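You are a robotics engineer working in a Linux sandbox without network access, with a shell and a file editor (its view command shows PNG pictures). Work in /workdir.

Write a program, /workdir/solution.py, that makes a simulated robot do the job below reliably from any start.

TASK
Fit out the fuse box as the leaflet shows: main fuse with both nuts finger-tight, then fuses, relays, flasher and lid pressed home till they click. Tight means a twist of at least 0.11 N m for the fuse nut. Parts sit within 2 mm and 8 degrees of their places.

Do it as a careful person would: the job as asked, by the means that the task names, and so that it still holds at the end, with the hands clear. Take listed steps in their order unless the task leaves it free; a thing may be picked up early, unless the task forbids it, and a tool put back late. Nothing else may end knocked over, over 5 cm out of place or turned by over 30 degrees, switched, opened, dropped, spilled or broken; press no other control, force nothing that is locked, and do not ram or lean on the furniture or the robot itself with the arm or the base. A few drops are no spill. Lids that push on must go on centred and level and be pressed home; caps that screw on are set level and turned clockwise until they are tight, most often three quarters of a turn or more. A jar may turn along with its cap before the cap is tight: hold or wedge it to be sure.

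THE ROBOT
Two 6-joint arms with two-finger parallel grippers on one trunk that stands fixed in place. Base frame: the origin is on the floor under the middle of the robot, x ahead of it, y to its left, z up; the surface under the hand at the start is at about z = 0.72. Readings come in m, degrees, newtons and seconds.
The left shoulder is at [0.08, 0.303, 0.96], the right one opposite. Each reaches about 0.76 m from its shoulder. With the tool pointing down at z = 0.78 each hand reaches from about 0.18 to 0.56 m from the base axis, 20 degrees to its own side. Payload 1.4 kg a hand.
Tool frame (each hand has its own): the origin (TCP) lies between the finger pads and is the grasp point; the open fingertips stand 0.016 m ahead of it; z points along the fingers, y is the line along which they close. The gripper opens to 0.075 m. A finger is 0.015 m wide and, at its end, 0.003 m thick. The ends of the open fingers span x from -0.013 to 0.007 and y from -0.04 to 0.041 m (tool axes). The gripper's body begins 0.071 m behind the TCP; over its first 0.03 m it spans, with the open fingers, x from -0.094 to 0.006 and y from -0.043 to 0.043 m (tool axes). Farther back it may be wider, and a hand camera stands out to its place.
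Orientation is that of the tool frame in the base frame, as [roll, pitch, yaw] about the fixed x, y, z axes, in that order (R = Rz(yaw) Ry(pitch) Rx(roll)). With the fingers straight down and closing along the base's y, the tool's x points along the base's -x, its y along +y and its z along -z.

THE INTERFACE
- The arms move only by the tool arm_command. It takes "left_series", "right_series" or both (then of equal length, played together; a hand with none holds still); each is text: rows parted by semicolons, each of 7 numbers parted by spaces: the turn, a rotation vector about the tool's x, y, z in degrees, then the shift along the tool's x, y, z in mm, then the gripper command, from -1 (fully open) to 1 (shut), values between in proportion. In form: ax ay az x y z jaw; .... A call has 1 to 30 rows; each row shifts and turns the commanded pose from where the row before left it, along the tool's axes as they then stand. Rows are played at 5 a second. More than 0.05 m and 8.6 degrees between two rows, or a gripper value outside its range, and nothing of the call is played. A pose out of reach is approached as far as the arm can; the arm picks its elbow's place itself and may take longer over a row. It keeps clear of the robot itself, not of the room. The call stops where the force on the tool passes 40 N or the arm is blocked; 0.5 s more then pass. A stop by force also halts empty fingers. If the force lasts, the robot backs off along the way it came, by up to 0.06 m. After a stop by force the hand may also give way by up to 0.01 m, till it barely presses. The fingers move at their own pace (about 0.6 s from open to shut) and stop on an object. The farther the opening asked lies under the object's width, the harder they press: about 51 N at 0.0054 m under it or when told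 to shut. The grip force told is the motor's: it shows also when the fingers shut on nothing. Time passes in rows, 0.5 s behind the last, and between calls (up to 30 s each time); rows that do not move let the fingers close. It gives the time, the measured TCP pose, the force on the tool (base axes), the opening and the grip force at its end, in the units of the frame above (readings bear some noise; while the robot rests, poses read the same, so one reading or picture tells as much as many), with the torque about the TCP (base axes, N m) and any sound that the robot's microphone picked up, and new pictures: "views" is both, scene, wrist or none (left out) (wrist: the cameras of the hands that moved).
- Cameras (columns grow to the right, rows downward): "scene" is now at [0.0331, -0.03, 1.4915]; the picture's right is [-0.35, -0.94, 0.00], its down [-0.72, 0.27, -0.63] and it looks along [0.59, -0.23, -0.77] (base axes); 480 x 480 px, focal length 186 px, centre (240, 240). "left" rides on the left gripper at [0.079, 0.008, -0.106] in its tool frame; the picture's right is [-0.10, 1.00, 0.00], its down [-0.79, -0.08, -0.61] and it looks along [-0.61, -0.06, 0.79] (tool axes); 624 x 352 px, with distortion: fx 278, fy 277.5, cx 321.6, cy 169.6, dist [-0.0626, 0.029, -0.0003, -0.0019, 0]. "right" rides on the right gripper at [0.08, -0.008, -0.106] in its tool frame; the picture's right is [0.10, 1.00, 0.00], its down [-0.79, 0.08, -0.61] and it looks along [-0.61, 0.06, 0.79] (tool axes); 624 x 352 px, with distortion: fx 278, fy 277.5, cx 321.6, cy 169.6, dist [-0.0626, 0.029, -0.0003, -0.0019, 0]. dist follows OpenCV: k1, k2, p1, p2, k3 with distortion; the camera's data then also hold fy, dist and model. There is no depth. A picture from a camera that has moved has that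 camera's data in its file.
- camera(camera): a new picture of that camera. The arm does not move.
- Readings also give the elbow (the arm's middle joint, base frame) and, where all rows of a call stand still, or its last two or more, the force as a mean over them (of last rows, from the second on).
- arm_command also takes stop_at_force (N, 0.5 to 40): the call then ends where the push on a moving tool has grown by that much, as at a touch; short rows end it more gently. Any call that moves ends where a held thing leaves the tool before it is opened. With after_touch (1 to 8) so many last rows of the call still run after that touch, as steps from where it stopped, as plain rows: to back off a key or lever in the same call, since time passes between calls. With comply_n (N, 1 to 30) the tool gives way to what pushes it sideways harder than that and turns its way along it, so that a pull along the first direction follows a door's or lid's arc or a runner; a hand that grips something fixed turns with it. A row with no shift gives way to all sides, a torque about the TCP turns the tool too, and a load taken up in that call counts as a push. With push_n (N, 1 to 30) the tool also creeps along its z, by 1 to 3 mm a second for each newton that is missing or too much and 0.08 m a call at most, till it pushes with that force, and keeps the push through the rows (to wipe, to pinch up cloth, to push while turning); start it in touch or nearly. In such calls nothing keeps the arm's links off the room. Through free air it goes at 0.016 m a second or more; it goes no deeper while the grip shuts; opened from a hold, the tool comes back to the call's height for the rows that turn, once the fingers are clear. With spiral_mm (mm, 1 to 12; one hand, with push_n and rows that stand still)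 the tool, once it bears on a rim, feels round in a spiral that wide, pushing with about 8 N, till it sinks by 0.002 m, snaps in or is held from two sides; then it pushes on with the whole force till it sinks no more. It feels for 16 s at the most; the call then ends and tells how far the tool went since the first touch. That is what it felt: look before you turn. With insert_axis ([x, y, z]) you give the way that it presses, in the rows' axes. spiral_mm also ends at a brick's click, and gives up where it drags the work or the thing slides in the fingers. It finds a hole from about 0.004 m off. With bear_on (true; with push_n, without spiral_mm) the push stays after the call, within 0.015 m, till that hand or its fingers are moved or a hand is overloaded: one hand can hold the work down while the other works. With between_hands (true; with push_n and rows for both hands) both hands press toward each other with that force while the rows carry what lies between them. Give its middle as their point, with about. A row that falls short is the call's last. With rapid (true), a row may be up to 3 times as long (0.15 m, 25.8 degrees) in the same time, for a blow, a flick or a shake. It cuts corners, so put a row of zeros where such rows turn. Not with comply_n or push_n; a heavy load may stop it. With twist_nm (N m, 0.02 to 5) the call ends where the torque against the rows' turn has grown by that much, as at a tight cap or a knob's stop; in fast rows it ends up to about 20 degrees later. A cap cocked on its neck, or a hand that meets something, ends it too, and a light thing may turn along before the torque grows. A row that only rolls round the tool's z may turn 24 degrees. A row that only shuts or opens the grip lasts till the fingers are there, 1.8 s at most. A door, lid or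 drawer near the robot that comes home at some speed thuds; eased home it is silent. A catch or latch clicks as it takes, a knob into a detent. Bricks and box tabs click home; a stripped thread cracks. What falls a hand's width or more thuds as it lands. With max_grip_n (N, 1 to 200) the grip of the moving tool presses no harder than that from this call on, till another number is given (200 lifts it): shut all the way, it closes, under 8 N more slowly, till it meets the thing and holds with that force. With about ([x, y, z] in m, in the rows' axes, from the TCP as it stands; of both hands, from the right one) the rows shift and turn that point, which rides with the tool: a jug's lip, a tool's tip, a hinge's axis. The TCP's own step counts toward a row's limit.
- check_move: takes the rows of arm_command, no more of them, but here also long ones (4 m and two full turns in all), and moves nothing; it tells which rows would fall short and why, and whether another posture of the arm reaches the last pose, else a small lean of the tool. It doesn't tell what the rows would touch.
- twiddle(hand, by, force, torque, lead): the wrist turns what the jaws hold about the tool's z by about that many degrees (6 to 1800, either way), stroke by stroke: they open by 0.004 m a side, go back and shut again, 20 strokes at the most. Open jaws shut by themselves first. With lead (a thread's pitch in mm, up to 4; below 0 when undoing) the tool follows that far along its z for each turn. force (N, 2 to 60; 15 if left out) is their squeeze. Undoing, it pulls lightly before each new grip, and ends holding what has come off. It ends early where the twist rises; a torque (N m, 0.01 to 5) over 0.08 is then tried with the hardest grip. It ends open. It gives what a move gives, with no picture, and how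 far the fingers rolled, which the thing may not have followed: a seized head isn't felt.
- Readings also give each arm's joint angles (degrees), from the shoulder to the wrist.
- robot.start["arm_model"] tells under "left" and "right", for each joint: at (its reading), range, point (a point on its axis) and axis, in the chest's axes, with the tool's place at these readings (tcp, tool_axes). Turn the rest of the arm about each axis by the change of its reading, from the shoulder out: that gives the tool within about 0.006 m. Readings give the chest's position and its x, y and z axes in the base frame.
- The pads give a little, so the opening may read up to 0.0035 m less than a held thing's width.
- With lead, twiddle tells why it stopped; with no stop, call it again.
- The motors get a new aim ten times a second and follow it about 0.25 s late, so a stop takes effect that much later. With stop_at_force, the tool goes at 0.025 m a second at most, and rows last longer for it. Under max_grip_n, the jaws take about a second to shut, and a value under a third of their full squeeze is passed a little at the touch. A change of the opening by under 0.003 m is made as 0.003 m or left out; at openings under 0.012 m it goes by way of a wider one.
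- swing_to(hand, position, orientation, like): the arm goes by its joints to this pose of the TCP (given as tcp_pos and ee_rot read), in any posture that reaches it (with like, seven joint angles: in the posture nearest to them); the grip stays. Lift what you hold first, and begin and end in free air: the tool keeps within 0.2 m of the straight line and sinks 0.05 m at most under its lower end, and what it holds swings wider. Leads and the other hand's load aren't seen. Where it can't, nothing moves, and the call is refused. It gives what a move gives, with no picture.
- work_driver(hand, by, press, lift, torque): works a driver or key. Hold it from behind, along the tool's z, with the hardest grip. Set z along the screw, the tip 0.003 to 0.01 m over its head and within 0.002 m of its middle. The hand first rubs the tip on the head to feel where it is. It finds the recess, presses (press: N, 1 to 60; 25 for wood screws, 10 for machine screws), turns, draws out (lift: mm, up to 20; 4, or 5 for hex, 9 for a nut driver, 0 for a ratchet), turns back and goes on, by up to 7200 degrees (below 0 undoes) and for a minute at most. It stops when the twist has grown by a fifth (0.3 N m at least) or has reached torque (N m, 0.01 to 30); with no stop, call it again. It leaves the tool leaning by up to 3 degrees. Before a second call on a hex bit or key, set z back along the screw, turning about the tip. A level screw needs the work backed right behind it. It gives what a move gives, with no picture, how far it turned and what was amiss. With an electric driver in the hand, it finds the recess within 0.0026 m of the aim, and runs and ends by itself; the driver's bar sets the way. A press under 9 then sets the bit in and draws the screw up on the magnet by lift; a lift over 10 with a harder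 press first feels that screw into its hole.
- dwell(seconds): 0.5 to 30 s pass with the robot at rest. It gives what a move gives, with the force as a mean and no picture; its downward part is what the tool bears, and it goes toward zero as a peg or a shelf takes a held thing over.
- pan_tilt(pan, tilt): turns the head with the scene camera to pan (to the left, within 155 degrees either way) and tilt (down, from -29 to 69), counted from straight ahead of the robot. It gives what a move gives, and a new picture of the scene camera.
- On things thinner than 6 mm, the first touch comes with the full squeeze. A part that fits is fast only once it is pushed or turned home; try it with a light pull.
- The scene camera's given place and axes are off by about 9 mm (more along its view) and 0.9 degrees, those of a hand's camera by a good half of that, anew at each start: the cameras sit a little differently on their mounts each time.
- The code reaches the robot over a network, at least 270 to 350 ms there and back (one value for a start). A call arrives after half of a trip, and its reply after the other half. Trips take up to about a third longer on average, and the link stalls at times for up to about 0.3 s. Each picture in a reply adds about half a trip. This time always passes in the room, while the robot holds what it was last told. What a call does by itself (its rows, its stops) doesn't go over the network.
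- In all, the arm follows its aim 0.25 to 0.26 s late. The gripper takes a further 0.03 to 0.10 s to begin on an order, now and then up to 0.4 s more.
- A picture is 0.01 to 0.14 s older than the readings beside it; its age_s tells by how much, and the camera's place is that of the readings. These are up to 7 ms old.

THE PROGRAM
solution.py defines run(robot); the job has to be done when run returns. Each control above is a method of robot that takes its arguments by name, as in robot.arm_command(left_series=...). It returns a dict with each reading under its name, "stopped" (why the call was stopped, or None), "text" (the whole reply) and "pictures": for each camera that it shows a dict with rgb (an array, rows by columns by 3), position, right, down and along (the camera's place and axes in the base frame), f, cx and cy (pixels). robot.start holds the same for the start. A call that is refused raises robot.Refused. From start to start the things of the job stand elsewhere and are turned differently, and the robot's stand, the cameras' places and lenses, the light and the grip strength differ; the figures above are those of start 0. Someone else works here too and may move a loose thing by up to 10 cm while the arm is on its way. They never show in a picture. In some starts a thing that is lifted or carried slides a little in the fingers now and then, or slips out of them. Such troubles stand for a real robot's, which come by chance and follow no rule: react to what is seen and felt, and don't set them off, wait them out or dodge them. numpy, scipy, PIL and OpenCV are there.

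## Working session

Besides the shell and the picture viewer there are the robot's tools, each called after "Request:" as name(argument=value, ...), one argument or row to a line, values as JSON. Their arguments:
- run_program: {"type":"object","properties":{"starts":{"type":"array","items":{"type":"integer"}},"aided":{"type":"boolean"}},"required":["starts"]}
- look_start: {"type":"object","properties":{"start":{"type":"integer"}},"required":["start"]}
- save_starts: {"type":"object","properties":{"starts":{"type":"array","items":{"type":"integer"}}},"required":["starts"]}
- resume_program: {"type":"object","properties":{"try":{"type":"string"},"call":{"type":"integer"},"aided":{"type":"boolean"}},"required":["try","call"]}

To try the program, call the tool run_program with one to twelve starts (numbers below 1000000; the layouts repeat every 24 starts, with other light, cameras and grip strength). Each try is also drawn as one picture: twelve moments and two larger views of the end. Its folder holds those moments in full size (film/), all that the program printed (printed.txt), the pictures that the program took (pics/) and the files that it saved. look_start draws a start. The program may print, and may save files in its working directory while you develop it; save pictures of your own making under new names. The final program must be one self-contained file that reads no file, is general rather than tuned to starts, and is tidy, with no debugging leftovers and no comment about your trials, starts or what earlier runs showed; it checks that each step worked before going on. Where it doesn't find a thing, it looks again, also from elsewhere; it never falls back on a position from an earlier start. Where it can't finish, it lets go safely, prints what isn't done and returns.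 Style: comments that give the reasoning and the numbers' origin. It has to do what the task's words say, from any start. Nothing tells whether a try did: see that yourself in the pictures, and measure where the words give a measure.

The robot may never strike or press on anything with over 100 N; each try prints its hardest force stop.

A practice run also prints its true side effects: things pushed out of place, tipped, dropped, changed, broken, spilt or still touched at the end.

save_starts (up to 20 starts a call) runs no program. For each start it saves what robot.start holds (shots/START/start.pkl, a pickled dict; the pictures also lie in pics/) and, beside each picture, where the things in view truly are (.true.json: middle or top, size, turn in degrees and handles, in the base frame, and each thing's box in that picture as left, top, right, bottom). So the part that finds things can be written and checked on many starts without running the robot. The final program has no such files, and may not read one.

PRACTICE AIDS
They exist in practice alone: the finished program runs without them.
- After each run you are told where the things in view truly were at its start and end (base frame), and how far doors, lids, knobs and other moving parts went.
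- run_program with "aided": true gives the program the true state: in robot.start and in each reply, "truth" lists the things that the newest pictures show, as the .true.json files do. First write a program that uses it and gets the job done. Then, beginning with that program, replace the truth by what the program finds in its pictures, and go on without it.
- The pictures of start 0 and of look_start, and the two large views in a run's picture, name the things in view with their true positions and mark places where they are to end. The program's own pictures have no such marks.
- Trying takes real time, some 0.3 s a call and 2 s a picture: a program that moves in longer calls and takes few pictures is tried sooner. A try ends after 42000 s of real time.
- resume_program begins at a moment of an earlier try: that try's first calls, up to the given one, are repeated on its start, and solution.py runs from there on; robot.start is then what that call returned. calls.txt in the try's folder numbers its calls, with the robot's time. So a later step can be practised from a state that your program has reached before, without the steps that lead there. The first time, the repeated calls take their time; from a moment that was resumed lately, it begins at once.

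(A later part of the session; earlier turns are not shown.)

Request:
resume_program(
  try="017_start3",
  call=154,
  aided=true,
)

```text
start 3: the program crashed; ended at 495 s after 118 calls; force stops 0; side effects: fb nut0 is still touched; picture: runs/025_start3/film.png
truly, at the start (base frame, m): main fuse middle [0.268, 0.255, 0.726], turned -102.0 degrees; ten amp fuse middle [0.617, -0.233, 0.722], turned -136.0 degrees; fifteen amp fuse middle [0.625, -0.338, 0.722], turned 114.0 degrees; twenty amp fuse middle [0.619, -0.176, 0.722], turned -163.0 degrees; ten amp fuse middle [0.451, -0.165, 0.726], turned 90.0 degrees; thirty amp fuse middle [0.36, -0.146, 0.722], turned -64.0 degrees; fifteen amp fuse middle [0.297, -0.241, 0.722], turned -12.0 degrees; five amp fuse middle [0.623, -0.122, 0.722], turned -152.0 degrees; twenty amp fuse middle [0.281, -0.309, 0.722], turned -39.0 degrees; horn relay middle [0.353, -0.421, 0.734], turned -37.0 degrees; fan relay middle [0.613, 0.019, 0.734], turned 42.0 degrees; pump relay middle [0.609, -0.049, 0.734], turned 36.0 degrees; flasher unit middle [0.304, -0.076, 0.734], turned -170.0 degrees; cartridge fuse middle [0.5, -0.442, 0.726], turned 111.0 degrees; cartridge fuse middle [0.651, -0.425, 0.726], turned -102.0 degrees; fuse nut middle [0.347, 0.01, 0.725], turned -167.0 degrees
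truly, at the end (base frame, m): main fuse middle [0.475, -0.094, 0.757], turned -95.0 degrees; fifteen amp fuse middle [0.625, -0.338, 0.722], turned 114.0 degrees; twenty amp fuse middle [0.619, -0.176, 0.722], turned -163.0 degrees; ten amp fuse middle [0.451, -0.165, 0.726], turned 90.0 degrees; thirty amp fuse middle [0.36, -0.146, 0.722], turned -64.0 degrees; fifteen amp fuse middle [0.297, -0.241, 0.722], turned -12.0 degrees; five amp fuse middle [0.623, -0.122, 0.722], turned -152.0 degrees; twenty amp fuse middle [0.281, -0.309, 0.722], turned -39.0 degrees; horn relay middle [0.353, -0.421, 0.734], turned -37.0 degrees; fan relay middle [0.613, 0.019, 0.734], turned 42.0 degrees; pump relay middle [0.609, -0.049, 0.734], turned 36.0 degrees; flasher unit middle [0.304, -0.076, 0.734], turned -170.0 degrees; cartridge fuse middle [0.5, -0.442, 0.726], turned 111.0 degrees; fuse nut middle [0.478, -0.069, 0.765], turned 108.0 degrees; fuse box lid middle [0.527, 0.196, 0.749], turned 75.0 degrees; fuse block middle [0.47, -0.306, 0.728], turned -94.0 degrees
Traceback (most recent call last):
  File "solution.py", line 1710, in run
    h.follow([h.solve(A @ turn(z=-a * DEG) @ inv(A) @ h.tool()) for a in np.arange(4, 21, 4)], False, 3.)
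              ~~~~~~~^^^^^^^^^^^^^^^^^^^^^^^^^^^^^^^^^^^^^^^^^^
  File "solution.py", line 402, in solve
    raise Trouble("out of the %s arm's reach" % self.side)
<run_path>.Trouble: out of the right arm's reach
```

```bash
cd /workdir; cat runs/025_start3/log.txt | cut -c1-300; tools/shots 025
```

```text
[2 0 302] PICK main fuse right [0. 0. 1.] [-1.  0.  0.] 30 0 0.012 0.034
[5 1 312] locate main fuse [ 1.3   3.01 -1.17] -0.1 0.82 1.44
[9 1 319] settled 3 [0.48 0.65 0.49]
[10 2 320] locate main fuse [-1.39  0.85  0.24] -0.1 0.84 1.47
[16 2 328] settled 6 [-0.24 -0.58 -0.25]
[18 2 333] shut right 0.0172 0.018000000000000002
[20 3 336] in hand main fuse [ 2.23 -0.17 12.94] change [-0.39 -0.17  0.63] [-0.13  1.94 -0.46] 1.45
[20 3 336] checkpoint held main fuse
[22 3 348] checkpoint above main fuse
[30 12 362] settled 6 [-0.44 -0.59 -0.16]
[30 13 362] aimed [ 1.17  0.97 19.16 -0.33 -0.08  0.12]
[31 14 365] dipped [ 0.19  0.49 16.56 -0.47  0.33  0.15] [ 0.3 -0.1  0. ]
[31 14 365]    truth main fuse [  2.24 -46.33  25.69] [0.068, 0.018, 0.012] -95.0 2 [0.766, 0.781]
[32 15 369] F [ 0.29  0.55 16.52 -0.5   0.35  0.17] [-0.23 -0.44  6.55] []
[33 17 370] ray [ 2.88 -0.22 11.98]
[36 19 376] settled 1 [0.18 0.39 0.4 ]
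[36 20 376] aimed [ 0.66 -0.03 18.6  -0.3   0.05 -0.09]
[37 21 379] dipped [-0.1  -0.17 16.9  -0.37  0.24 -0.09] [ 0.5 -0.6 -0.6]
[37 21 379]    truth main fuse [  1.16 -45.42  25.69] [0.068, 0.018, 0.012] -95.0 2 [0.766, 0.781]
[38 22 383] F [-0.29  0.6   9.64 -0.15  0.36  0.06] [0.91 0.83 1.69] []
[40 26 389] F [-0.31  0.45  1.72 -0.01  0.07 -0.02] [ 0.35 -0.28  3.39] []
[42 28 394] F [-0.27  0.52  1.67  0.    0.07  0.  ] [-0.66 -0.51  3.79] []
[44 30 399] F [-0.23  0.49  1.68  0.01  0.04 -0.  ] [-0.44 -0.61  3.7 ] []
[45 30 401]    truth main fuse [  1.09 -44.42   9.69] [0.068, 0.018, 0.012] -95.0 2 [0.751, 0.766]
[47 32 406]    truth main fuse [  1.09 -44.42   8.69] [0.068, 0.018, 0.012] -95.0 0 [0.751, 0.763]
[47 32 406] PICK left nut right [0. 0. 1.] [ 0. -1.  0.] 0 0 0.01 0.02899038105676658
[51 33 422] locate left nut [-3.28  2.18 -0.14] 14.9 0.82 0.98
[55 33 430] settled 3 [ 0.42  1.39 -0.67]
[56 34 431] locate left nut [-0.66  0.58 -0.09] 5.6 0.72 1.11
[65 34 443] settled 9 [0.54 0.51 0.48]
[67 34 448] shut right 0.0137 0.01299038105676658
[69 35 451] in hand left nut [-3.73  0.11 10.95] change [-0.01  0.11 -0.05] [ 0.06 -0.06  0.12] 1.12
[69 35 451] checkpoint held left nut
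[71 35 461] checkpoint above left nut
[79 44 476] settled 6 [-0.37 -0.65 -0.29]
[79 45 476] aimed [-0.33 -1.43 17.79 -0.13  0.18  0.15]
[80 46 478] dipped [ 0.73 -0.51  9.28  0.29 -0.17  0.1 ] [ 1.7  0.1 -2.3]
[80 46 478]    truth main fuse [  1.09 -44.42   8.69] [0.068, 0.018, 0.012] -95.0 0 [0.751, 0.763]
[80 46 478]    truth fuse nut [  1.14 -19.34  17.69] [0.015, 0.013, 0.01] 148.0 3 [0.76, 0.771]
[81 47 482] F [ 0.28 -0.42  9.1   0.34 -0.09  0.07] [1.19 0.38 5.62] []
[82 49 484] checkpoint on stud
[83 50 488] turn [ -0.1   -0.7    8.42   0.05  -0.07 -19.3 ] [1.9 0.2 2.3] [0.02 0.08 0.01] [] [25.16 56.51 67.41 53.8  90.98 80.91]
[83 52 488]    truth fuse nut [  2.14 -19.26  16.69] [0.015, 0.013, 0.01] 127.0 0 [0.76, 0.77]
[84 53 492] turn [ -0.12  -0.62   8.27  -0.53   0.03 -38.16] [ 1.3 -1.   0.8] [-0.04 -0.21  0.14] [] [25.19 53.21 73.79 50.56 90.92 99.58]
[84 55 492]    truth fuse nut [  2.14 -19.26  16.69] [0.015, 0.013, 0.01] 108.0 0 [0.76, 0.77]
22
```

```bash
cd /workdir; wc -l src/*.py dev/*.py tools/*; ls runs | tail -5
```

```text
    55 src/dbg.py
   174 src/s1_geom.py
    74 src/s1h_shape.py
   346 src/s2_arm.py
   145 src/s3_box.py
   150 src/s3k_kinds.py
    48 src/s4_cal.py
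   130 src/s4v_vision.py
   194 src/s5_room.py
    42 src/s6_find.py
   159 src/s7_plan.py
   123 src/s8_work.py
    24 dev/cam.py
    89 dev/e1.py
    27 dev/e2.py
    16 dev/e3.py
    25 dev/e4.py
    11 dev/e5.py
    19 dev/e6.py
    25 dev/e7.py
    15 dev/e8.py
    31 dev/e9.py
    38 dev/kin.py
  1640 dev/sol.py
    64 dev/x0.py
    40 dev/x1.py
    39 tools/ba0.py
    26 tools/ba1.py
    30 tools/ba2.py
    23 tools/boxes.py
     5 tools/build
    35 tools/cal0.py
    19 tools/cal1.py
    10 tools/cal2.py
    46 tools/col0.py
     7 tools/cp
    19 tools/dims.py
    35 tools/fing0.py
    18 tools/fing1.py
    21 tools/km0.py
    79 tools/km1.py
    30 tools/km2.py
    36 tools/km3.py
    26 tools/km4.py
     2 tools/last
    26 tools/layouts.py
    14 tools/mont.py
    22 tools/mos.py
    16 tools/plot.py
    14 tools/recal.py
     7 tools/shots
    28 tools/smos.py
    10 tools/t_box.py
    13 tools/truth.py
    32 tools/vis0.py
    18 tools/vm.py
  4410 total
021_start3
022_start3
023_start3
024_start3
025_start3
```

```bash
cd /workdir; cat src/s1_geom.py src/s1h_shape.py src/s2_arm.py
```

```text
import functools
import itertools

import cv2
import numpy as np
from scipy.optimize import least_squares
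from scipy.spatial import ConvexHull, cKDTree
from scipy.spatial.transform import Rotation

cv2.setNumThreads(1)
MM = 0.001
DEG = np.pi / 180
UP = np.array([0.0, 0.0, 1.0])
U6 = np.repeat([MM, DEG], 3)        # units of three shifts and three turns


class Trouble(Exception):
    """A step did not work out; the caller looks again and tries anew."""


# ---------------------------------------------------------------- geometry
# A pose is a 4 x 4 matrix.  Lengths are in metres, angles in radians.

def unit(v):
    return np.asarray(v, float) / np.linalg.norm(v)


def rot(v):
    """Rotation matrix of a rotation vector."""
    return cv2.Rodrigues(np.asarray(v, float))[0]


def rotvec(R):
    return Rotation.from_matrix(R).as_rotvec()


def pose(p=(0, 0, 0), R=None):
    T = np.eye(4)
    T[:3, 3] = p
    if R is not None:
        T[:3, :3] = R
    return T


def shift(x=0.0, y=0.0, z=0.0):
    return pose((x, y, z))


def turn(x=0.0, y=0.0, z=0.0):
    return pose(R=rot((x, y, z)))


def inv(T):
    return pose(-T[:3, :3].T @ T[:3, 3], T[:3, :3].T)


def apply(T, points):
    return np.asarray(points, float) @ T[:3, :3].T + T[:3, 3]


def nudge(T, d):
    """T shifted by d[:3] and turned by d[3:], both along its own axes."""
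    return T @ pose(d[:3], rot(d[3:]))


def between(A, B):
    """The six numbers that nudge A into B."""
    D = inv(A) @ B
    return np.r_[D[:3, 3], rotvec(D[:3, :3])]


def blend(A, B, s):
    return nudge(A, s * between(A, B))


def wrap(angle, period=2 * np.pi):
    return (angle + period / 2) % period - period / 2


def heading(v):
    return np.arctan2(v[1], v[0])


def poses(p, R):
    """A stack of poses."""
    T = np.zeros(np.broadcast_shapes(np.shape(p)[:-1], R.shape[:-2]) + (4, 4))
    T[..., :3, :3], T[..., :3, 3], T[..., 3, 3] = R, p, 1.0
    return T


def attitudes(yaw, lean=0.0, roll=0.0, side=0.0):
    """Tool orientations: fingers down, facing `yaw`, leaning forward by `lean` and to the left by
    `side`.  Without roll the camera is behind the fingers."""
    yaw, lean, roll, side = np.broadcast_arrays(yaw, lean, roll, side)
    R = Rotation.from_euler("ZYX", np.stack([yaw, -lean, side], -1))
    return (R * Rotation.from_euler("YZ", np.stack([np.full(roll.shape, np.pi), roll], -1))).as_matrix()


def combinations(*values):
    """Every combination of the values, as one flat array for each argument."""
    return [a.ravel() for a in np.meshgrid(*values, indexing="ij")]


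def cuboid(low, high):
    return np.array(list(itertools.product(*zip(low, high))), float)


def fill(corners, spacing):
    """Points on the faces of a body whose eight corners are ordered as those of `cuboid`."""
    corners = np.reshape(corners, (2, 2, 2, 3))
    shares = [np.linspace(0, 1, int(np.linalg.norm(np.diff(corners, axis=k), axis=-1).max() / spacing) + 2) for k in range(3)]
    a, b, c = combinations(*shares)
    skin = (a % 1) * (b % 1) * (c % 1) == 0
    return np.einsum("in,jn,kn,ijkd->nd", *[np.array([1 - s[skin], s[skin]]) for s in (a, b, c)], corners)


def grid(xs, ys, z=0.0):
    X, Y = np.meshgrid(xs, ys, indexing="ij")
    return np.stack([X, Y, np.full_like(X, z)], -1)


# ---------------------------------------------------------------- pictures

class View:
    """One picture and the pose of its camera (x right, y down, z along the view)."""

    def __init__(self, picture):
        self.rgb = np.ascontiguousarray(picture["rgb"])
        axes = np.array([picture["right"], picture["down"], picture["along"]], float).T
        self.T = pose(picture["position"], Rotation.from_matrix(axes).as_matrix())
        self.K = np.array([[picture["f"], 0, picture["cx"]],
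                           [0, picture.get("fy", picture["f"]), picture["cy"]], [0, 0, 1.0]])
        self.dist = np.array(picture.get("dist", np.zeros(5)), float)
        self.free = np.ones(self.rgb.shape[:2], np.uint8)    # 0 where a gripper hides the scene

    @property
    def centre(self):
        return self.T[:3, 3]

    def pixels(self, P):
        """Pixels of points that are given in the camera's axes."""
        z = np.maximum(P[..., 2], 1e-4)
        x, y = P[..., 0] / z, P[..., 1] / z
        k1, k2, p1, p2, k3 = self.dist.tolist()
        (fx, _, cx), (_, fy, cy), _ = self.K.tolist()
        r = np.minimum(x * x + y * y, 4.0)
        g = 1 + r * (k1 + r * (k2 + r * k3))
        u = x * g + 2 * p1 * x * y + p2 * (r + 2 * x * x)
        v = y * g + p1 * (r + 2 * y * y) + 2 * p2 * x * y
        return np.stack([fx * u + cx, fy * v + cy], -1)

    def project(self, P):
        return self.pixels((np.asarray(P, float) - self.centre) @ self.T[:3, :3])

    def rays(self, uv):
        uv = np.asarray(uv, float)
        n = cv2.undistortPointsIter(uv.reshape(-1, 1, 2), self.K, self.dist, None, None, (3, 20, 1e-9))
        n = n.reshape(uv.shape)
        return np.concatenate([n, np.ones_like(n[..., :1])], -1) @ self.T[:3, :3].T

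    def on_level(self, uv, z):
        d = self.rays(uv)
        return self.centre + d * ((z - self.centre[2]) / d[..., 2])[..., None]

    def sample(self, uv, image=None):
        """Interpolated values at a two-dimensional array of pixels; 0 outside the picture."""
        uv = np.clip(uv, -1e4, 1e4).astype(np.float32)
        return cv2.remap(self.rgb if image is None else image, uv[..., 0], uv[..., 1], cv2.INTER_LINEAR)

    def hide(self, points, margin):
        """Marks the outline of a convex body as hidden."""
        hull = cv2.convexHull(np.clip(self.project(points), -3e3, 3e3).astype(np.int32))
        cv2.fillConvexPoly(self.free, hull, 0)
        cv2.polylines(self.free, [hull], True, 0, max(1, 2 * margin))


# ---------------------------------------------------------------- shapes

class Solid:
    """A convex body of one colour, given by its corners in mm."""

    def __init__(self, corners, colour):
        self.corners, self.colour = np.array(corners, float) * MM, colour
        hull = ConvexHull(self.corners)
        self.planes, self.triangles = hull.equations, self.corners[hull.simplices]
        self.edges = [(*self.corners[np.delete(hull.simplices[i], k)], self.planes[i, :3], self.planes[j, :3])
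                      for i, neighbours in enumerate(hull.neighbors) for k, j in enumerate(neighbours)
                      if i < j and self.planes[i, :3] @ self.planes[j, :3] < 0.9999]

    def contains(self, points):
        return (points @ self.planes[:, :3].T + self.planes[:, 3]).max(-1) < 0

    def hides(self, points, eye):
        """Whether the body lies between the points and the eye."""
        height = points @ self.planes[:, :3].T + self.planes[:, 3] + 0.1 * MM
        slope = (eye - points) @ self.planes[:, :3].T + 1e-12
        s = -height / slope
        return np.where(slope < 0, s, 0).max(-1).clip(0) < np.where(slope > 0, s, 1).min(-1).clip(None, 1)


def brick(low, high, colour):
    return Solid(cuboid(low, high), colour)


def prism(radius, low, high, colour, sides=20, at=(0, 0)):
    angles = np.arange(sides) * 2 * np.pi / sides
    return Solid([(at[0] + radius * np.cos(a), at[1] + radius * np.sin(a), z) for a in angles for z in (low, high)], colour)


class Shape:
    """Convex bodies that make up a thing, with evenly spread points on its skin and its edges."""

    def __init__(self, *solids):
        self.solids = solids
        self.corners = np.vstack([solid.corners for solid in solids])
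        self.low, self.high = self.corners.min(0), self.corners.max(0)

    def outside(self, points, own):
        return ~np.any([np.zeros(len(points), bool)] + [solid.contains(points) for solid in self.solids if solid is not own], 0)

    def skin(self):
        """For each colour: points, normals times the area that each stands for."""
        groups = {}
        for solid in self.solids:
            a, b, c = solid.triangles.transpose(1, 0, 2)
            areas = np.linalg.norm(np.cross(b - a, c - a), axis=1) / 2
            count = int(np.clip(areas.sum() / (2.2 * MM) ** 2, 16, 300))
            share = (np.arange(count) + 0.5) / count * areas.sum()
            face = np.searchsorted(np.cumsum(areas), share)
            s = np.sqrt((np.cumsum(areas)[face] - share) / areas[face])[:, None]
            t = (np.arange(count) * 0.618034 % 1)[:, None]        # the golden ratio spreads them evenly
            points, normals = (a[face] + s * ((b - a)[face] + t * (c - b)[face])), solid.planes[face, :3]
            keep = self.outside(points + 0.1 * MM * normals, solid)
            groups.setdefault(solid.colour, []).append(np.hstack([points, normals * areas.sum() / count])[keep])
        return {colour: np.hsplit(np.vstack(rows).astype(np.float32), 2) for colour, rows in groups.items()}

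    def edges(self):
        """Points 1.5 mm apart: place, direction, and the normals of the two faces that meet there."""
        rows = []
        for solid in self.solids:
            for a, b, n, m in solid.edges:
                count = max(1, int(np.linalg.norm(b - a) / (1.5 * MM)) - 1)
                points = np.linspace(a, b, count + 2)[1:-1]
                keep = self.outside(points + 0.1 * MM * n, solid) & self.outside(points + 0.1 * MM * m, solid)
                rows += [(p, unit(b - a), n, m) for p in points[keep]]
        return np.array(rows).transpose(1, 0, 2)


# ---------------------------------------------------------------- the arms

JOINTS = [0, 1, 3, 4, 5, 6]        # the third of the seven readings is a dummy
FULL_OPENING = 0.075
TIP = 16 * MM                      # the fingertips, ahead of the TCP
# Joint stiffness (N m / rad), from force readings against the joints' lag when pressing on the bench.
STIFFNESS = np.array([80.0, 80.0, 80.0, 10.0, 10.0, 10.0])
# Lag at which a joint breaks loose from its friction: first guesses, refined as the arm moves.
FRICTION = np.array([0.6, 1.7, 1.1, 1.3, 1.1, 0.9]) * DEG
STRETCHED = 22 * DEG               # the controller straightens the elbow to about 18 degrees
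BENT = 42 * DEG                    # with a straighter elbow the hand strays sideways, unseen by the readings


def finger_solids(opening):
    """The two fingers as four convex bodies in the tool frame.

    A finger, measured with the other hand's camera, is a wedge: 13 x 3 mm at the tip, its edge
    away from the camera sloping back at 47 degrees, 7 mm thick 30 mm up and 22 mm at its root.
    """
    tip = [(6, 0, 16), (-7, 0, 16), (6, 3, 16), (-7, 3, 16)]
    waist = [(4.5, 0, -14), (-40, 0, -14), (4.5, 7, -14), (-40, 7, -14)]
    root = [(2, 0, -66), (-94, 0, -55), (2, 22, -66), (-94, 22, -55)]
    return [(np.array(a + b) * MM + [0, opening / 2, 0]) * [1, side, 1]
            for side in (1, -1) for a, b in ((tip, waist), (waist, root))]


GRIPPER_BODY = cuboid((-0.094, -0.05, -0.10), (0.006, 0.05, -0.062))


@functools.lru_cache(maxsize=64)
def gripper_points(opening):
    """Points of the gripper and the wrist, and the distance that each must keep from things."""
    fingers = finger_solids(opening)
    groups = [(fill(fingers[k], 3 * MM), 0.0) for k in (0, 2)] + [(fill(fingers[k], 10 * MM), 4.0) for k in (1, 3)]
    groups += [(fill(GRIPPER_BODY, 14 * MM), 6.0),
               (np.linspace((-0.01, 0, -0.115), (0.07, 0, -0.115), 7), 14.0),    # the camera's stalk
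               ([(0.086, 0, -0.114)], 24.0),                                     # the camera
               ([(-0.044, 0, z) for z in (-0.125, -0.15, -0.17, -0.2, -0.24)], 48.0)]
    return (np.vstack([points for points, _ in groups]).astype(np.float32),
            np.concatenate([np.full(len(points), radius * MM, np.float32) for points, radius in groups]))


class Hand:
    """One arm with its gripper and camera.

    Joint values `q` are always motor readings.  `tool(q)` is where the tool truly is: it adds the
    joint errors found by `calibrate`.  The command is tracked as joint values too, since friction
    and stiffness belong to the joints.
    """

    def __init__(self, robot, side):
        self.robot, self.side = robot, side
        start, model = robot.start, robot.start["arm_model"][side]
        chest = np.array(start["chest position"], float)
        self.q_start = np.array(model["at"])[JOINTS] * DEG
        self.limits = np.array(model["range"])[JOINTS] * DEG
        self.points = np.array(model["point"])[JOINTS] + chest
        self.axes = np.array([unit(model["axis"][j]) for j in JOINTS])
        axes = Rotation.from_matrix(np.array(model["tool_axes"]).T).as_matrix()
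        self.tool_start = pose(model["tcp"] + chest, axes)
        self.shoulder, hinge, elbow, pitch, yaw, _ = self.points
        wrist = yaw + self.axes[4] * ((pitch - yaw) @ self.axes[4])     # where the last two axes meet
        self.wrist = apply(inv(self.tool_start), wrist)
        self.hinge = np.linalg.norm((hinge - self.shoulder)[:2]) + 1j * (hinge - self.shoulder)[2]
        self.links = np.linalg.norm([elbow - hinge, pitch - elbow, wrist - pitch], axis=1)
        self.signs = np.sign(self.angles(self.forward(self.q_start + 0.01)) - self.angles(self.tool_start))
        self.zeros = self.q_start - self.signs * self.angles(self.tool_start)
        self.edge = {1: FRICTION.copy(), -1: FRICTION.copy()}
        self.jaw = -1.0
        self.load, self.grip = None, None       # the part that is held, and its pose in the tool frame
        self.heard = ""
        self.adrift = False
        self.read(start)
        self.command = self.q.copy()
        self.eye_drawn = inv(self.forward(self.q)) @ View(start["pictures"][side]).T
        self.set_errors(np.zeros(17))
        self.sightings = []

    # -- kinematics

    def chain(self, q):
        """Tool pose by the arm's model, and its Jacobian (joints by rows; shift, then turn)."""
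        R, t, points, axes = np.eye(3), np.zeros(3), [], []
        for point, axis, angle in zip(self.points, self.axes, q - self.q_start):
            points.append(R @ point + t)
            axes.append(R @ axis)
            Q = rot(axis * angle)
            t, R = t + R @ (point - Q @ point), R @ Q
        T = pose(t, R) @ self.tool_start
        axes = np.array(axes)
        return T, np.hstack([np.cross(axes, T[:3, 3] - np.array(points)), axes])

    def forward(self, q):
        return self.chain(q)[0]

    def droop(self, q):
        """How far the joints give under the arm's weight, unseen by the motors: 0.46 degrees at the
        shoulder and 0.67 at the wrist for a level link, and the wrist's yaw has 0.19 of play to each
        side.  Fitted to pictures of the box from a few hundred postures."""
        _, lift, bend, wrist, yaw, _ = np.moveaxis((q - self.zeros) * self.signs, -1, 0)
        level = np.cos(lift - bend + wrist)
        shoulder = np.cos(lift) + 0.6 * np.cos(lift - bend) + 0.25 * level
        none = np.zeros_like(level)
        return np.stack([none, -0.46 * shoulder, none, -0.67 * level * np.cos(yaw), -0.19 * np.tanh(10 * np.sin(yaw)), none], -1) * DEG * self.signs

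    def tool(self, q=None):
        q = self.q if q is None else q
        return self.mount @ self.forward(q + self.offsets + self.droop(q))

    def set_errors(self, errors):
        """Errors of the six joints, of the camera's place (6) and of the arm's foot (3 shifts, 2 tilts).

        The same fit shows that the foot leans back by 0.86 degrees, and that the large errors of the
        wrist come with others that keep the tool near its place: 3.9 mm of the foot for a degree of
        pitch, and 0.28 degrees of the first joint for one of yaw.
        """
        self.errors = errors
        self.offsets = errors[:6] + [0.28 * errors[4], 0, 0, 0, 0, 0]
        self.eye = nudge(self.eye_drawn, errors[6:12])
        foot = errors[12:15] + np.array([3.9 * errors[3] / DEG, 0, -1.3]) * MM
        self.mount = pose(self.shoulder + foot, rot([errors[15], errors[16] - 0.86 * DEG, 0])) @ pose(-self.shoulder)

    def angles(self, T):
        """The arm's six angles for tool poses T, each up to a sign and a constant; NaN if too far.

        Shoulder, elbow and wrist pitch work in one upright plane, in which a point is written as a
        complex number: reach + i height.
        """
        wrist = T[..., :3, :3] @ self.wrist + T[..., :3, 3] - self.shoulder
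        swing = np.arctan2(wrist[..., 1], wrist[..., 0])
        flat = (T[..., 0, :3] + 1j * T[..., 1, :3]) * np.exp(-1j * swing)[..., None]
        x, y, z = np.moveaxis(flat.real + 1j * T[..., 2, :3], -1, 0)
        z = z / np.abs(z)
        upper, fore, short = self.links
        span = np.hypot(wrist[..., 0], wrist[..., 1]) + 1j * wrist[..., 2] - short * z - self.hinge
        cosine = (np.abs(span) ** 2 - upper ** 2 - fore ** 2) / (2 * upper * fore)
        bend = np.arccos(np.where(np.abs(cosine) < 1, cosine, np.nan))
        lift = np.angle(span) + np.arctan2(fore * np.sin(bend), upper + fore * np.cos(bend))
        return np.stack([swing, lift, bend, wrap(np.angle(z) - lift + bend), np.arcsin(flat.imag[..., 2].clip(-1, 1)),
                         np.arctan2((y / z).imag, -(x / z).imag)], -1)

    def postures(self, T, elbow=BENT, margin=4 * DEG):
        """Readings at which the tool is truly at the poses T; NaN where the arm cannot take them."""
        q = self.angles(inv(self.mount) @ T) * self.signs + self.zeros - self.offsets
        q = q - self.droop(q - self.droop(q))
        fine = ((q > self.limits[:, 0] + margin) & (q < self.limits[:, 1] - margin)).all(-1) & (q[..., 2] > elbow)
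        return np.where(fine[..., None], q, np.nan)

    def solve(self, T, elbow=STRETCHED, margin=2 * DEG):
        q = self.postures(T, elbow, margin)
        if np.isnan(q[0]):
            raise Trouble("out of the %s arm's reach" % self.side)
        return q

    # -- readings

    def read(self, reply):
        """Takes the state from a reply.  The joints come in tenths of a degree, and the tool's
        position in tenths of a millimetre; together they give the joints more finely."""
        name = self.side + "_"
        q = np.array(reply[name + "joint angles"], float)[JOINTS] * DEG
        R = Rotation.from_euler("xyz", reply[name + "ee_rot"], degrees=True).as_matrix()
        self.reading = pose(reply[name + "tcp_pos"], R)
        T, J = self.chain(q)
        weights = np.array([6e3] * 3 + [2e3] * 9)
        error = np.r_[self.reading[:3, 3] - T[:3, 3], rotvec(R @ T[:3, :3].T), np.zeros(6)]
        self.q = q + np.linalg.lstsq(np.vstack([J.T, np.eye(6)]) * weights[:, None], error * weights, rcond=None)[0]
        self.opening = reply[name + "opening"]
        self.grip_force = reply[name + "gripper_force"]
        self.force = np.array(reply.get(name + "mean force", reply[name + "contact_force"]), float)
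        self.moment = np.array(reply[name + "moment"], float)
        self.reply = reply

    def view(self, picture=None):
        """A picture of this hand's camera (a new one if none is given) with its true pose."""
        view = View(picture or self.robot.camera(camera=self.side)["pictures"][self.side])
        view.q, view.opening, view.tool, view.hand = self.q.copy(), self.opening, self.tool(), self
        view.T = view.tool @ self.eye
        margin = 2 if len(self.sightings) > 8 else 16        # pixels; the camera's mount is some 5 mm off at first
        for solid in finger_solids(self.opening) + [GRIPPER_BODY]:
            view.hide(apply(view.tool, solid), margin)
        keep_view(view)  #DBG
        return view

    # -- moving

    def rows(self, commands):
        """Rows for arm_command that pass through the given joint commands."""
        rows, last = [], self.command
        for q in commands:
            step = between(self.forward(last), self.forward(q))
            parts = int(max(np.linalg.norm(step[:3]) / 0.045, np.linalg.norm(step[3:]) / (7.8 * DEG))) + 1
            for k in range(parts):
                d = between(*(self.forward(last + (q - last) * (k + i) / parts) for i in (0, 1)))
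                rows.append(" ".join("%.4f" % v for v in (*d[3:] / DEG, *d[:3] / MM, self.jaw)))
            last = q
        return rows

    def send(self, rows, **options):
        reply = self.robot.arm_command(**{self.side + "_series": ";".join(rows)}, **options)
        self.take(reply)
        return reply

    def take(self, reply):
        self.read(reply)
        self.heard += " ".join(line for line in reply["text"].splitlines() if line.startswith("heard"))
        trace(self, reply)  #DBG

    def play(self, commands, **options):
        """Commands the joints as given.  Returns whether all of it was played."""
        if self.adrift:
            self.rebase()
        rows = self.rows(commands)
        for first in range(0, len(rows), 30):
            reply = self.send(rows[first:first + 30], **options)
            if reply["stopped"] or "out of reach" in reply["text"]:
                self.rebase()
                return False
        self.command = np.array(commands[-1])
        return True

    def rebase(self):
        """After a stop or a built-in routine the command is unknown: sets it to where the arm is."""
        angles = Rotation.from_matrix(self.reading[:3, :3]).as_euler("xyz", degrees=True)
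        self.command = self.q.copy()
        try:
            self.take(self.robot.swing_to(hand=self.side, position=self.reading[:3, 3].tolist(),
                                          orientation=angles.tolist(), like=self.reply[self.side + "_joint angles"]))
            self.adrift = False
        except self.robot.Refused:      # too near the robot's body: tried again before the next move
            log("rebase refused")  #DBG
            self.adrift = True

    def lead(self, direction):
        return np.where(direction > 0, self.edge[1], -self.edge[-1]) * np.abs(direction)

    def learn(self, missed, way, gain):
        """A joint that fell short has more friction than was thought, one that overshot has less."""
        for j in np.flatnonzero(way):
            edge = self.edge[int(way[j])]
            edge[j] = np.clip(edge[j] + gain[j] * np.clip(missed[j] * way[j], -0.6 * DEG, 0.6 * DEG), 0.1 * DEG, FRICTION[j] + 1.5 * DEG)

    def must_play(self, commands, **options):
        if not self.play(commands, **options):
            raise Trouble("the %s arm was stopped: %s" % (self.side, self.reply["stopped"]))

    def follow(self, path, learn=True, push=0.0, **options):
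        """Moves the joints along `path`.  A joint only turns while its command leads it by its
        friction lag, so that lead is added on the way and taken off at the end."""
        at, way, commands = self.q.copy(), np.zeros(6), []
        for q in path:
            moving = np.abs(q - at) > 0.04 * DEG
            way = np.where(moving, np.sign(q - at), way)
            if not commands:
                commands.append(at + 0.8 * self.lead(way))
            at = np.where(moving, q, at)
            commands.append(at + self.lead(way) - push * self.lever((0, 0, TIP))[:, 2] / STIFFNESS)
        self.must_play(commands + commands[-1:] * 2 + [at], **options)
        if learn:
            self.learn(at - self.q, way, np.full(6, 0.6))

    def kick(self, step, **options):
        """A small step of the joints.  A lead that lasts for only one row moves a joint by 0.3 of what
        it has beyond the friction, which gives finer steps than stick and slip otherwise allow."""
        start, way = self.q.copy(), np.sign(step)
        short = np.abs(step) < 0.35 * DEG
        held = start + np.where(short, 0, step + self.lead(way))
        peak = held + np.where(short, step / 0.3 + self.lead(way) + 0.2 * DEG * way, 0)
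        self.must_play([held] * (0 if short.all() else 2) + [peak, start + step], **options)
        self.learn(start + step - self.q, way, np.where(short, 1.0, 0.5))

    def line(self, T, step=15 * MM, start=None):
        """Joint path that takes the tool straight to T."""
        A = self.tool(start)
        d = between(A, T)
        count = int(max(np.linalg.norm(d[:3]) / step, np.linalg.norm(d[3:]) / (5 * DEG))) + 1
        return [self.solve(nudge(A, d * k / count), STRETCHED - 4 * DEG, DEG) for k in range(1, count + 1)]

    def arc(self, goal, start=None):
        """Joint path that turns all joints evenly, in steps of about a row."""
        q = self.q if start is None else start
        count = int(np.abs((goal - q) / [4, 4, 4, 5, 6, 7]).max() / DEG) + 1
        return [q + (goal - q) * k / count for k in range(1, count + 1)]

    def go(self, T, step=15 * MM, **options):
        self.follow(self.line(T, step), **options)

    def lever(self, point):
        """How `point` of the tool moves with each joint (by rows)."""
        T, J = self.chain(self.q + self.offsets)
        return J[:, :3] + np.cross(J[:, 3:], T[:3, :3] @ point)

    def settle(self, T, point=(0, 0, TIP), within=0.5 * MM, angle=0.7 * DEG, scale=(1, 1, 1), tries=10):
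        """Brings `point` of the tool onto its place in the pose T; returns the distance left.

        T may be a function that tells the pose from a new picture.  The wrist is left alone once it
        is within `angle`, and the large joints make up for it.  `scale` weighs the error along the
        base's axes.
        """
        options = {"views": "wrist"} if callable(T) else {}
        if callable(T):
            self.play([self.command], **options)
        for attempt in range(tries + 1):
            goal = T(self.view(self.reply["pictures"][self.side])) if callable(T) else T
            error = apply(goal, point) - apply(self.tool(), point)
            left, step = np.linalg.norm(error * scale), self.solve(goal) - self.q
            step[3:] *= np.abs(step[3:]) > angle * np.array([1, 0.7, 0.7]) * (1 + 0.15 * attempt)
            if (left < within * (1 + 0.1 * attempt) and not step[3:].any()) or attempt == tries:
                log('settled', attempt, error / MM)  #DBG
                return left
            J = self.lever(point)
            step[:3] = np.linalg.solve(J[:3] @ J[:3].T + 1e-4 * np.eye(3), J[:3] @ (error - step[3:] @ J[3:]))
            step[:3] *= np.linalg.norm(J[:3] * scale, axis=1) * np.abs(step[:3]) > 0.45 * within
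            self.kick(step, **options)

    def dip(self, force, rows=4):
        """Lowers the tool by the shoulder alone until it bears with about `force`: a way that is known
        exactly, since the other joints stay stuck."""
        down = -self.lever((0, 0, TIP))[1, 2] * np.eye(6)[1]
        start = self.q + 0.9 * self.lead(np.sign(down))
        extra = force * down / STIFFNESS + 0.1 * self.lead(np.sign(down))
        self.play([start + extra * k / rows for k in range(rows + 1)] + [start + extra] * 2 + [self.q.copy()], views="wrist")

    def press(self, T, point, force, rise=5, hold=3):
        """Moves `point` of the tool straight to its place in T and pushes on with `force`, then eases off.

        Each joint is commanded beyond its place by just the torque that this force asks of it.  A
        plain command beyond the contact would push askew and let the soft wrist fold.
        """
        goal = self.solve(T, STRETCHED - 4 * DEG, DEG)
        torque = self.lever(point) @ force
        way = np.where(np.abs(goal - self.q) > 0.12 * DEG, np.sign(goal - self.q), 0)
        start = self.q + 0.9 * self.lead(way)
        peak = goal + 0.9 * self.lead(way) + torque / STIFFNESS
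        self.play([start + (peak - start) * k / rise for k in range(rise + 1)] + [peak] * hold)
        return self.force

    def ease(self):
        self.play([(self.command + self.q) / 2, self.q.copy()])

    def set_opening(self, opening):
        """Opens or closes the fingers to a width, with the arm at rest."""
        self.jaw = float(np.clip(1 - 2 * opening / FULL_OPENING, -1, 1))
        self.play([self.command] * 3)
```

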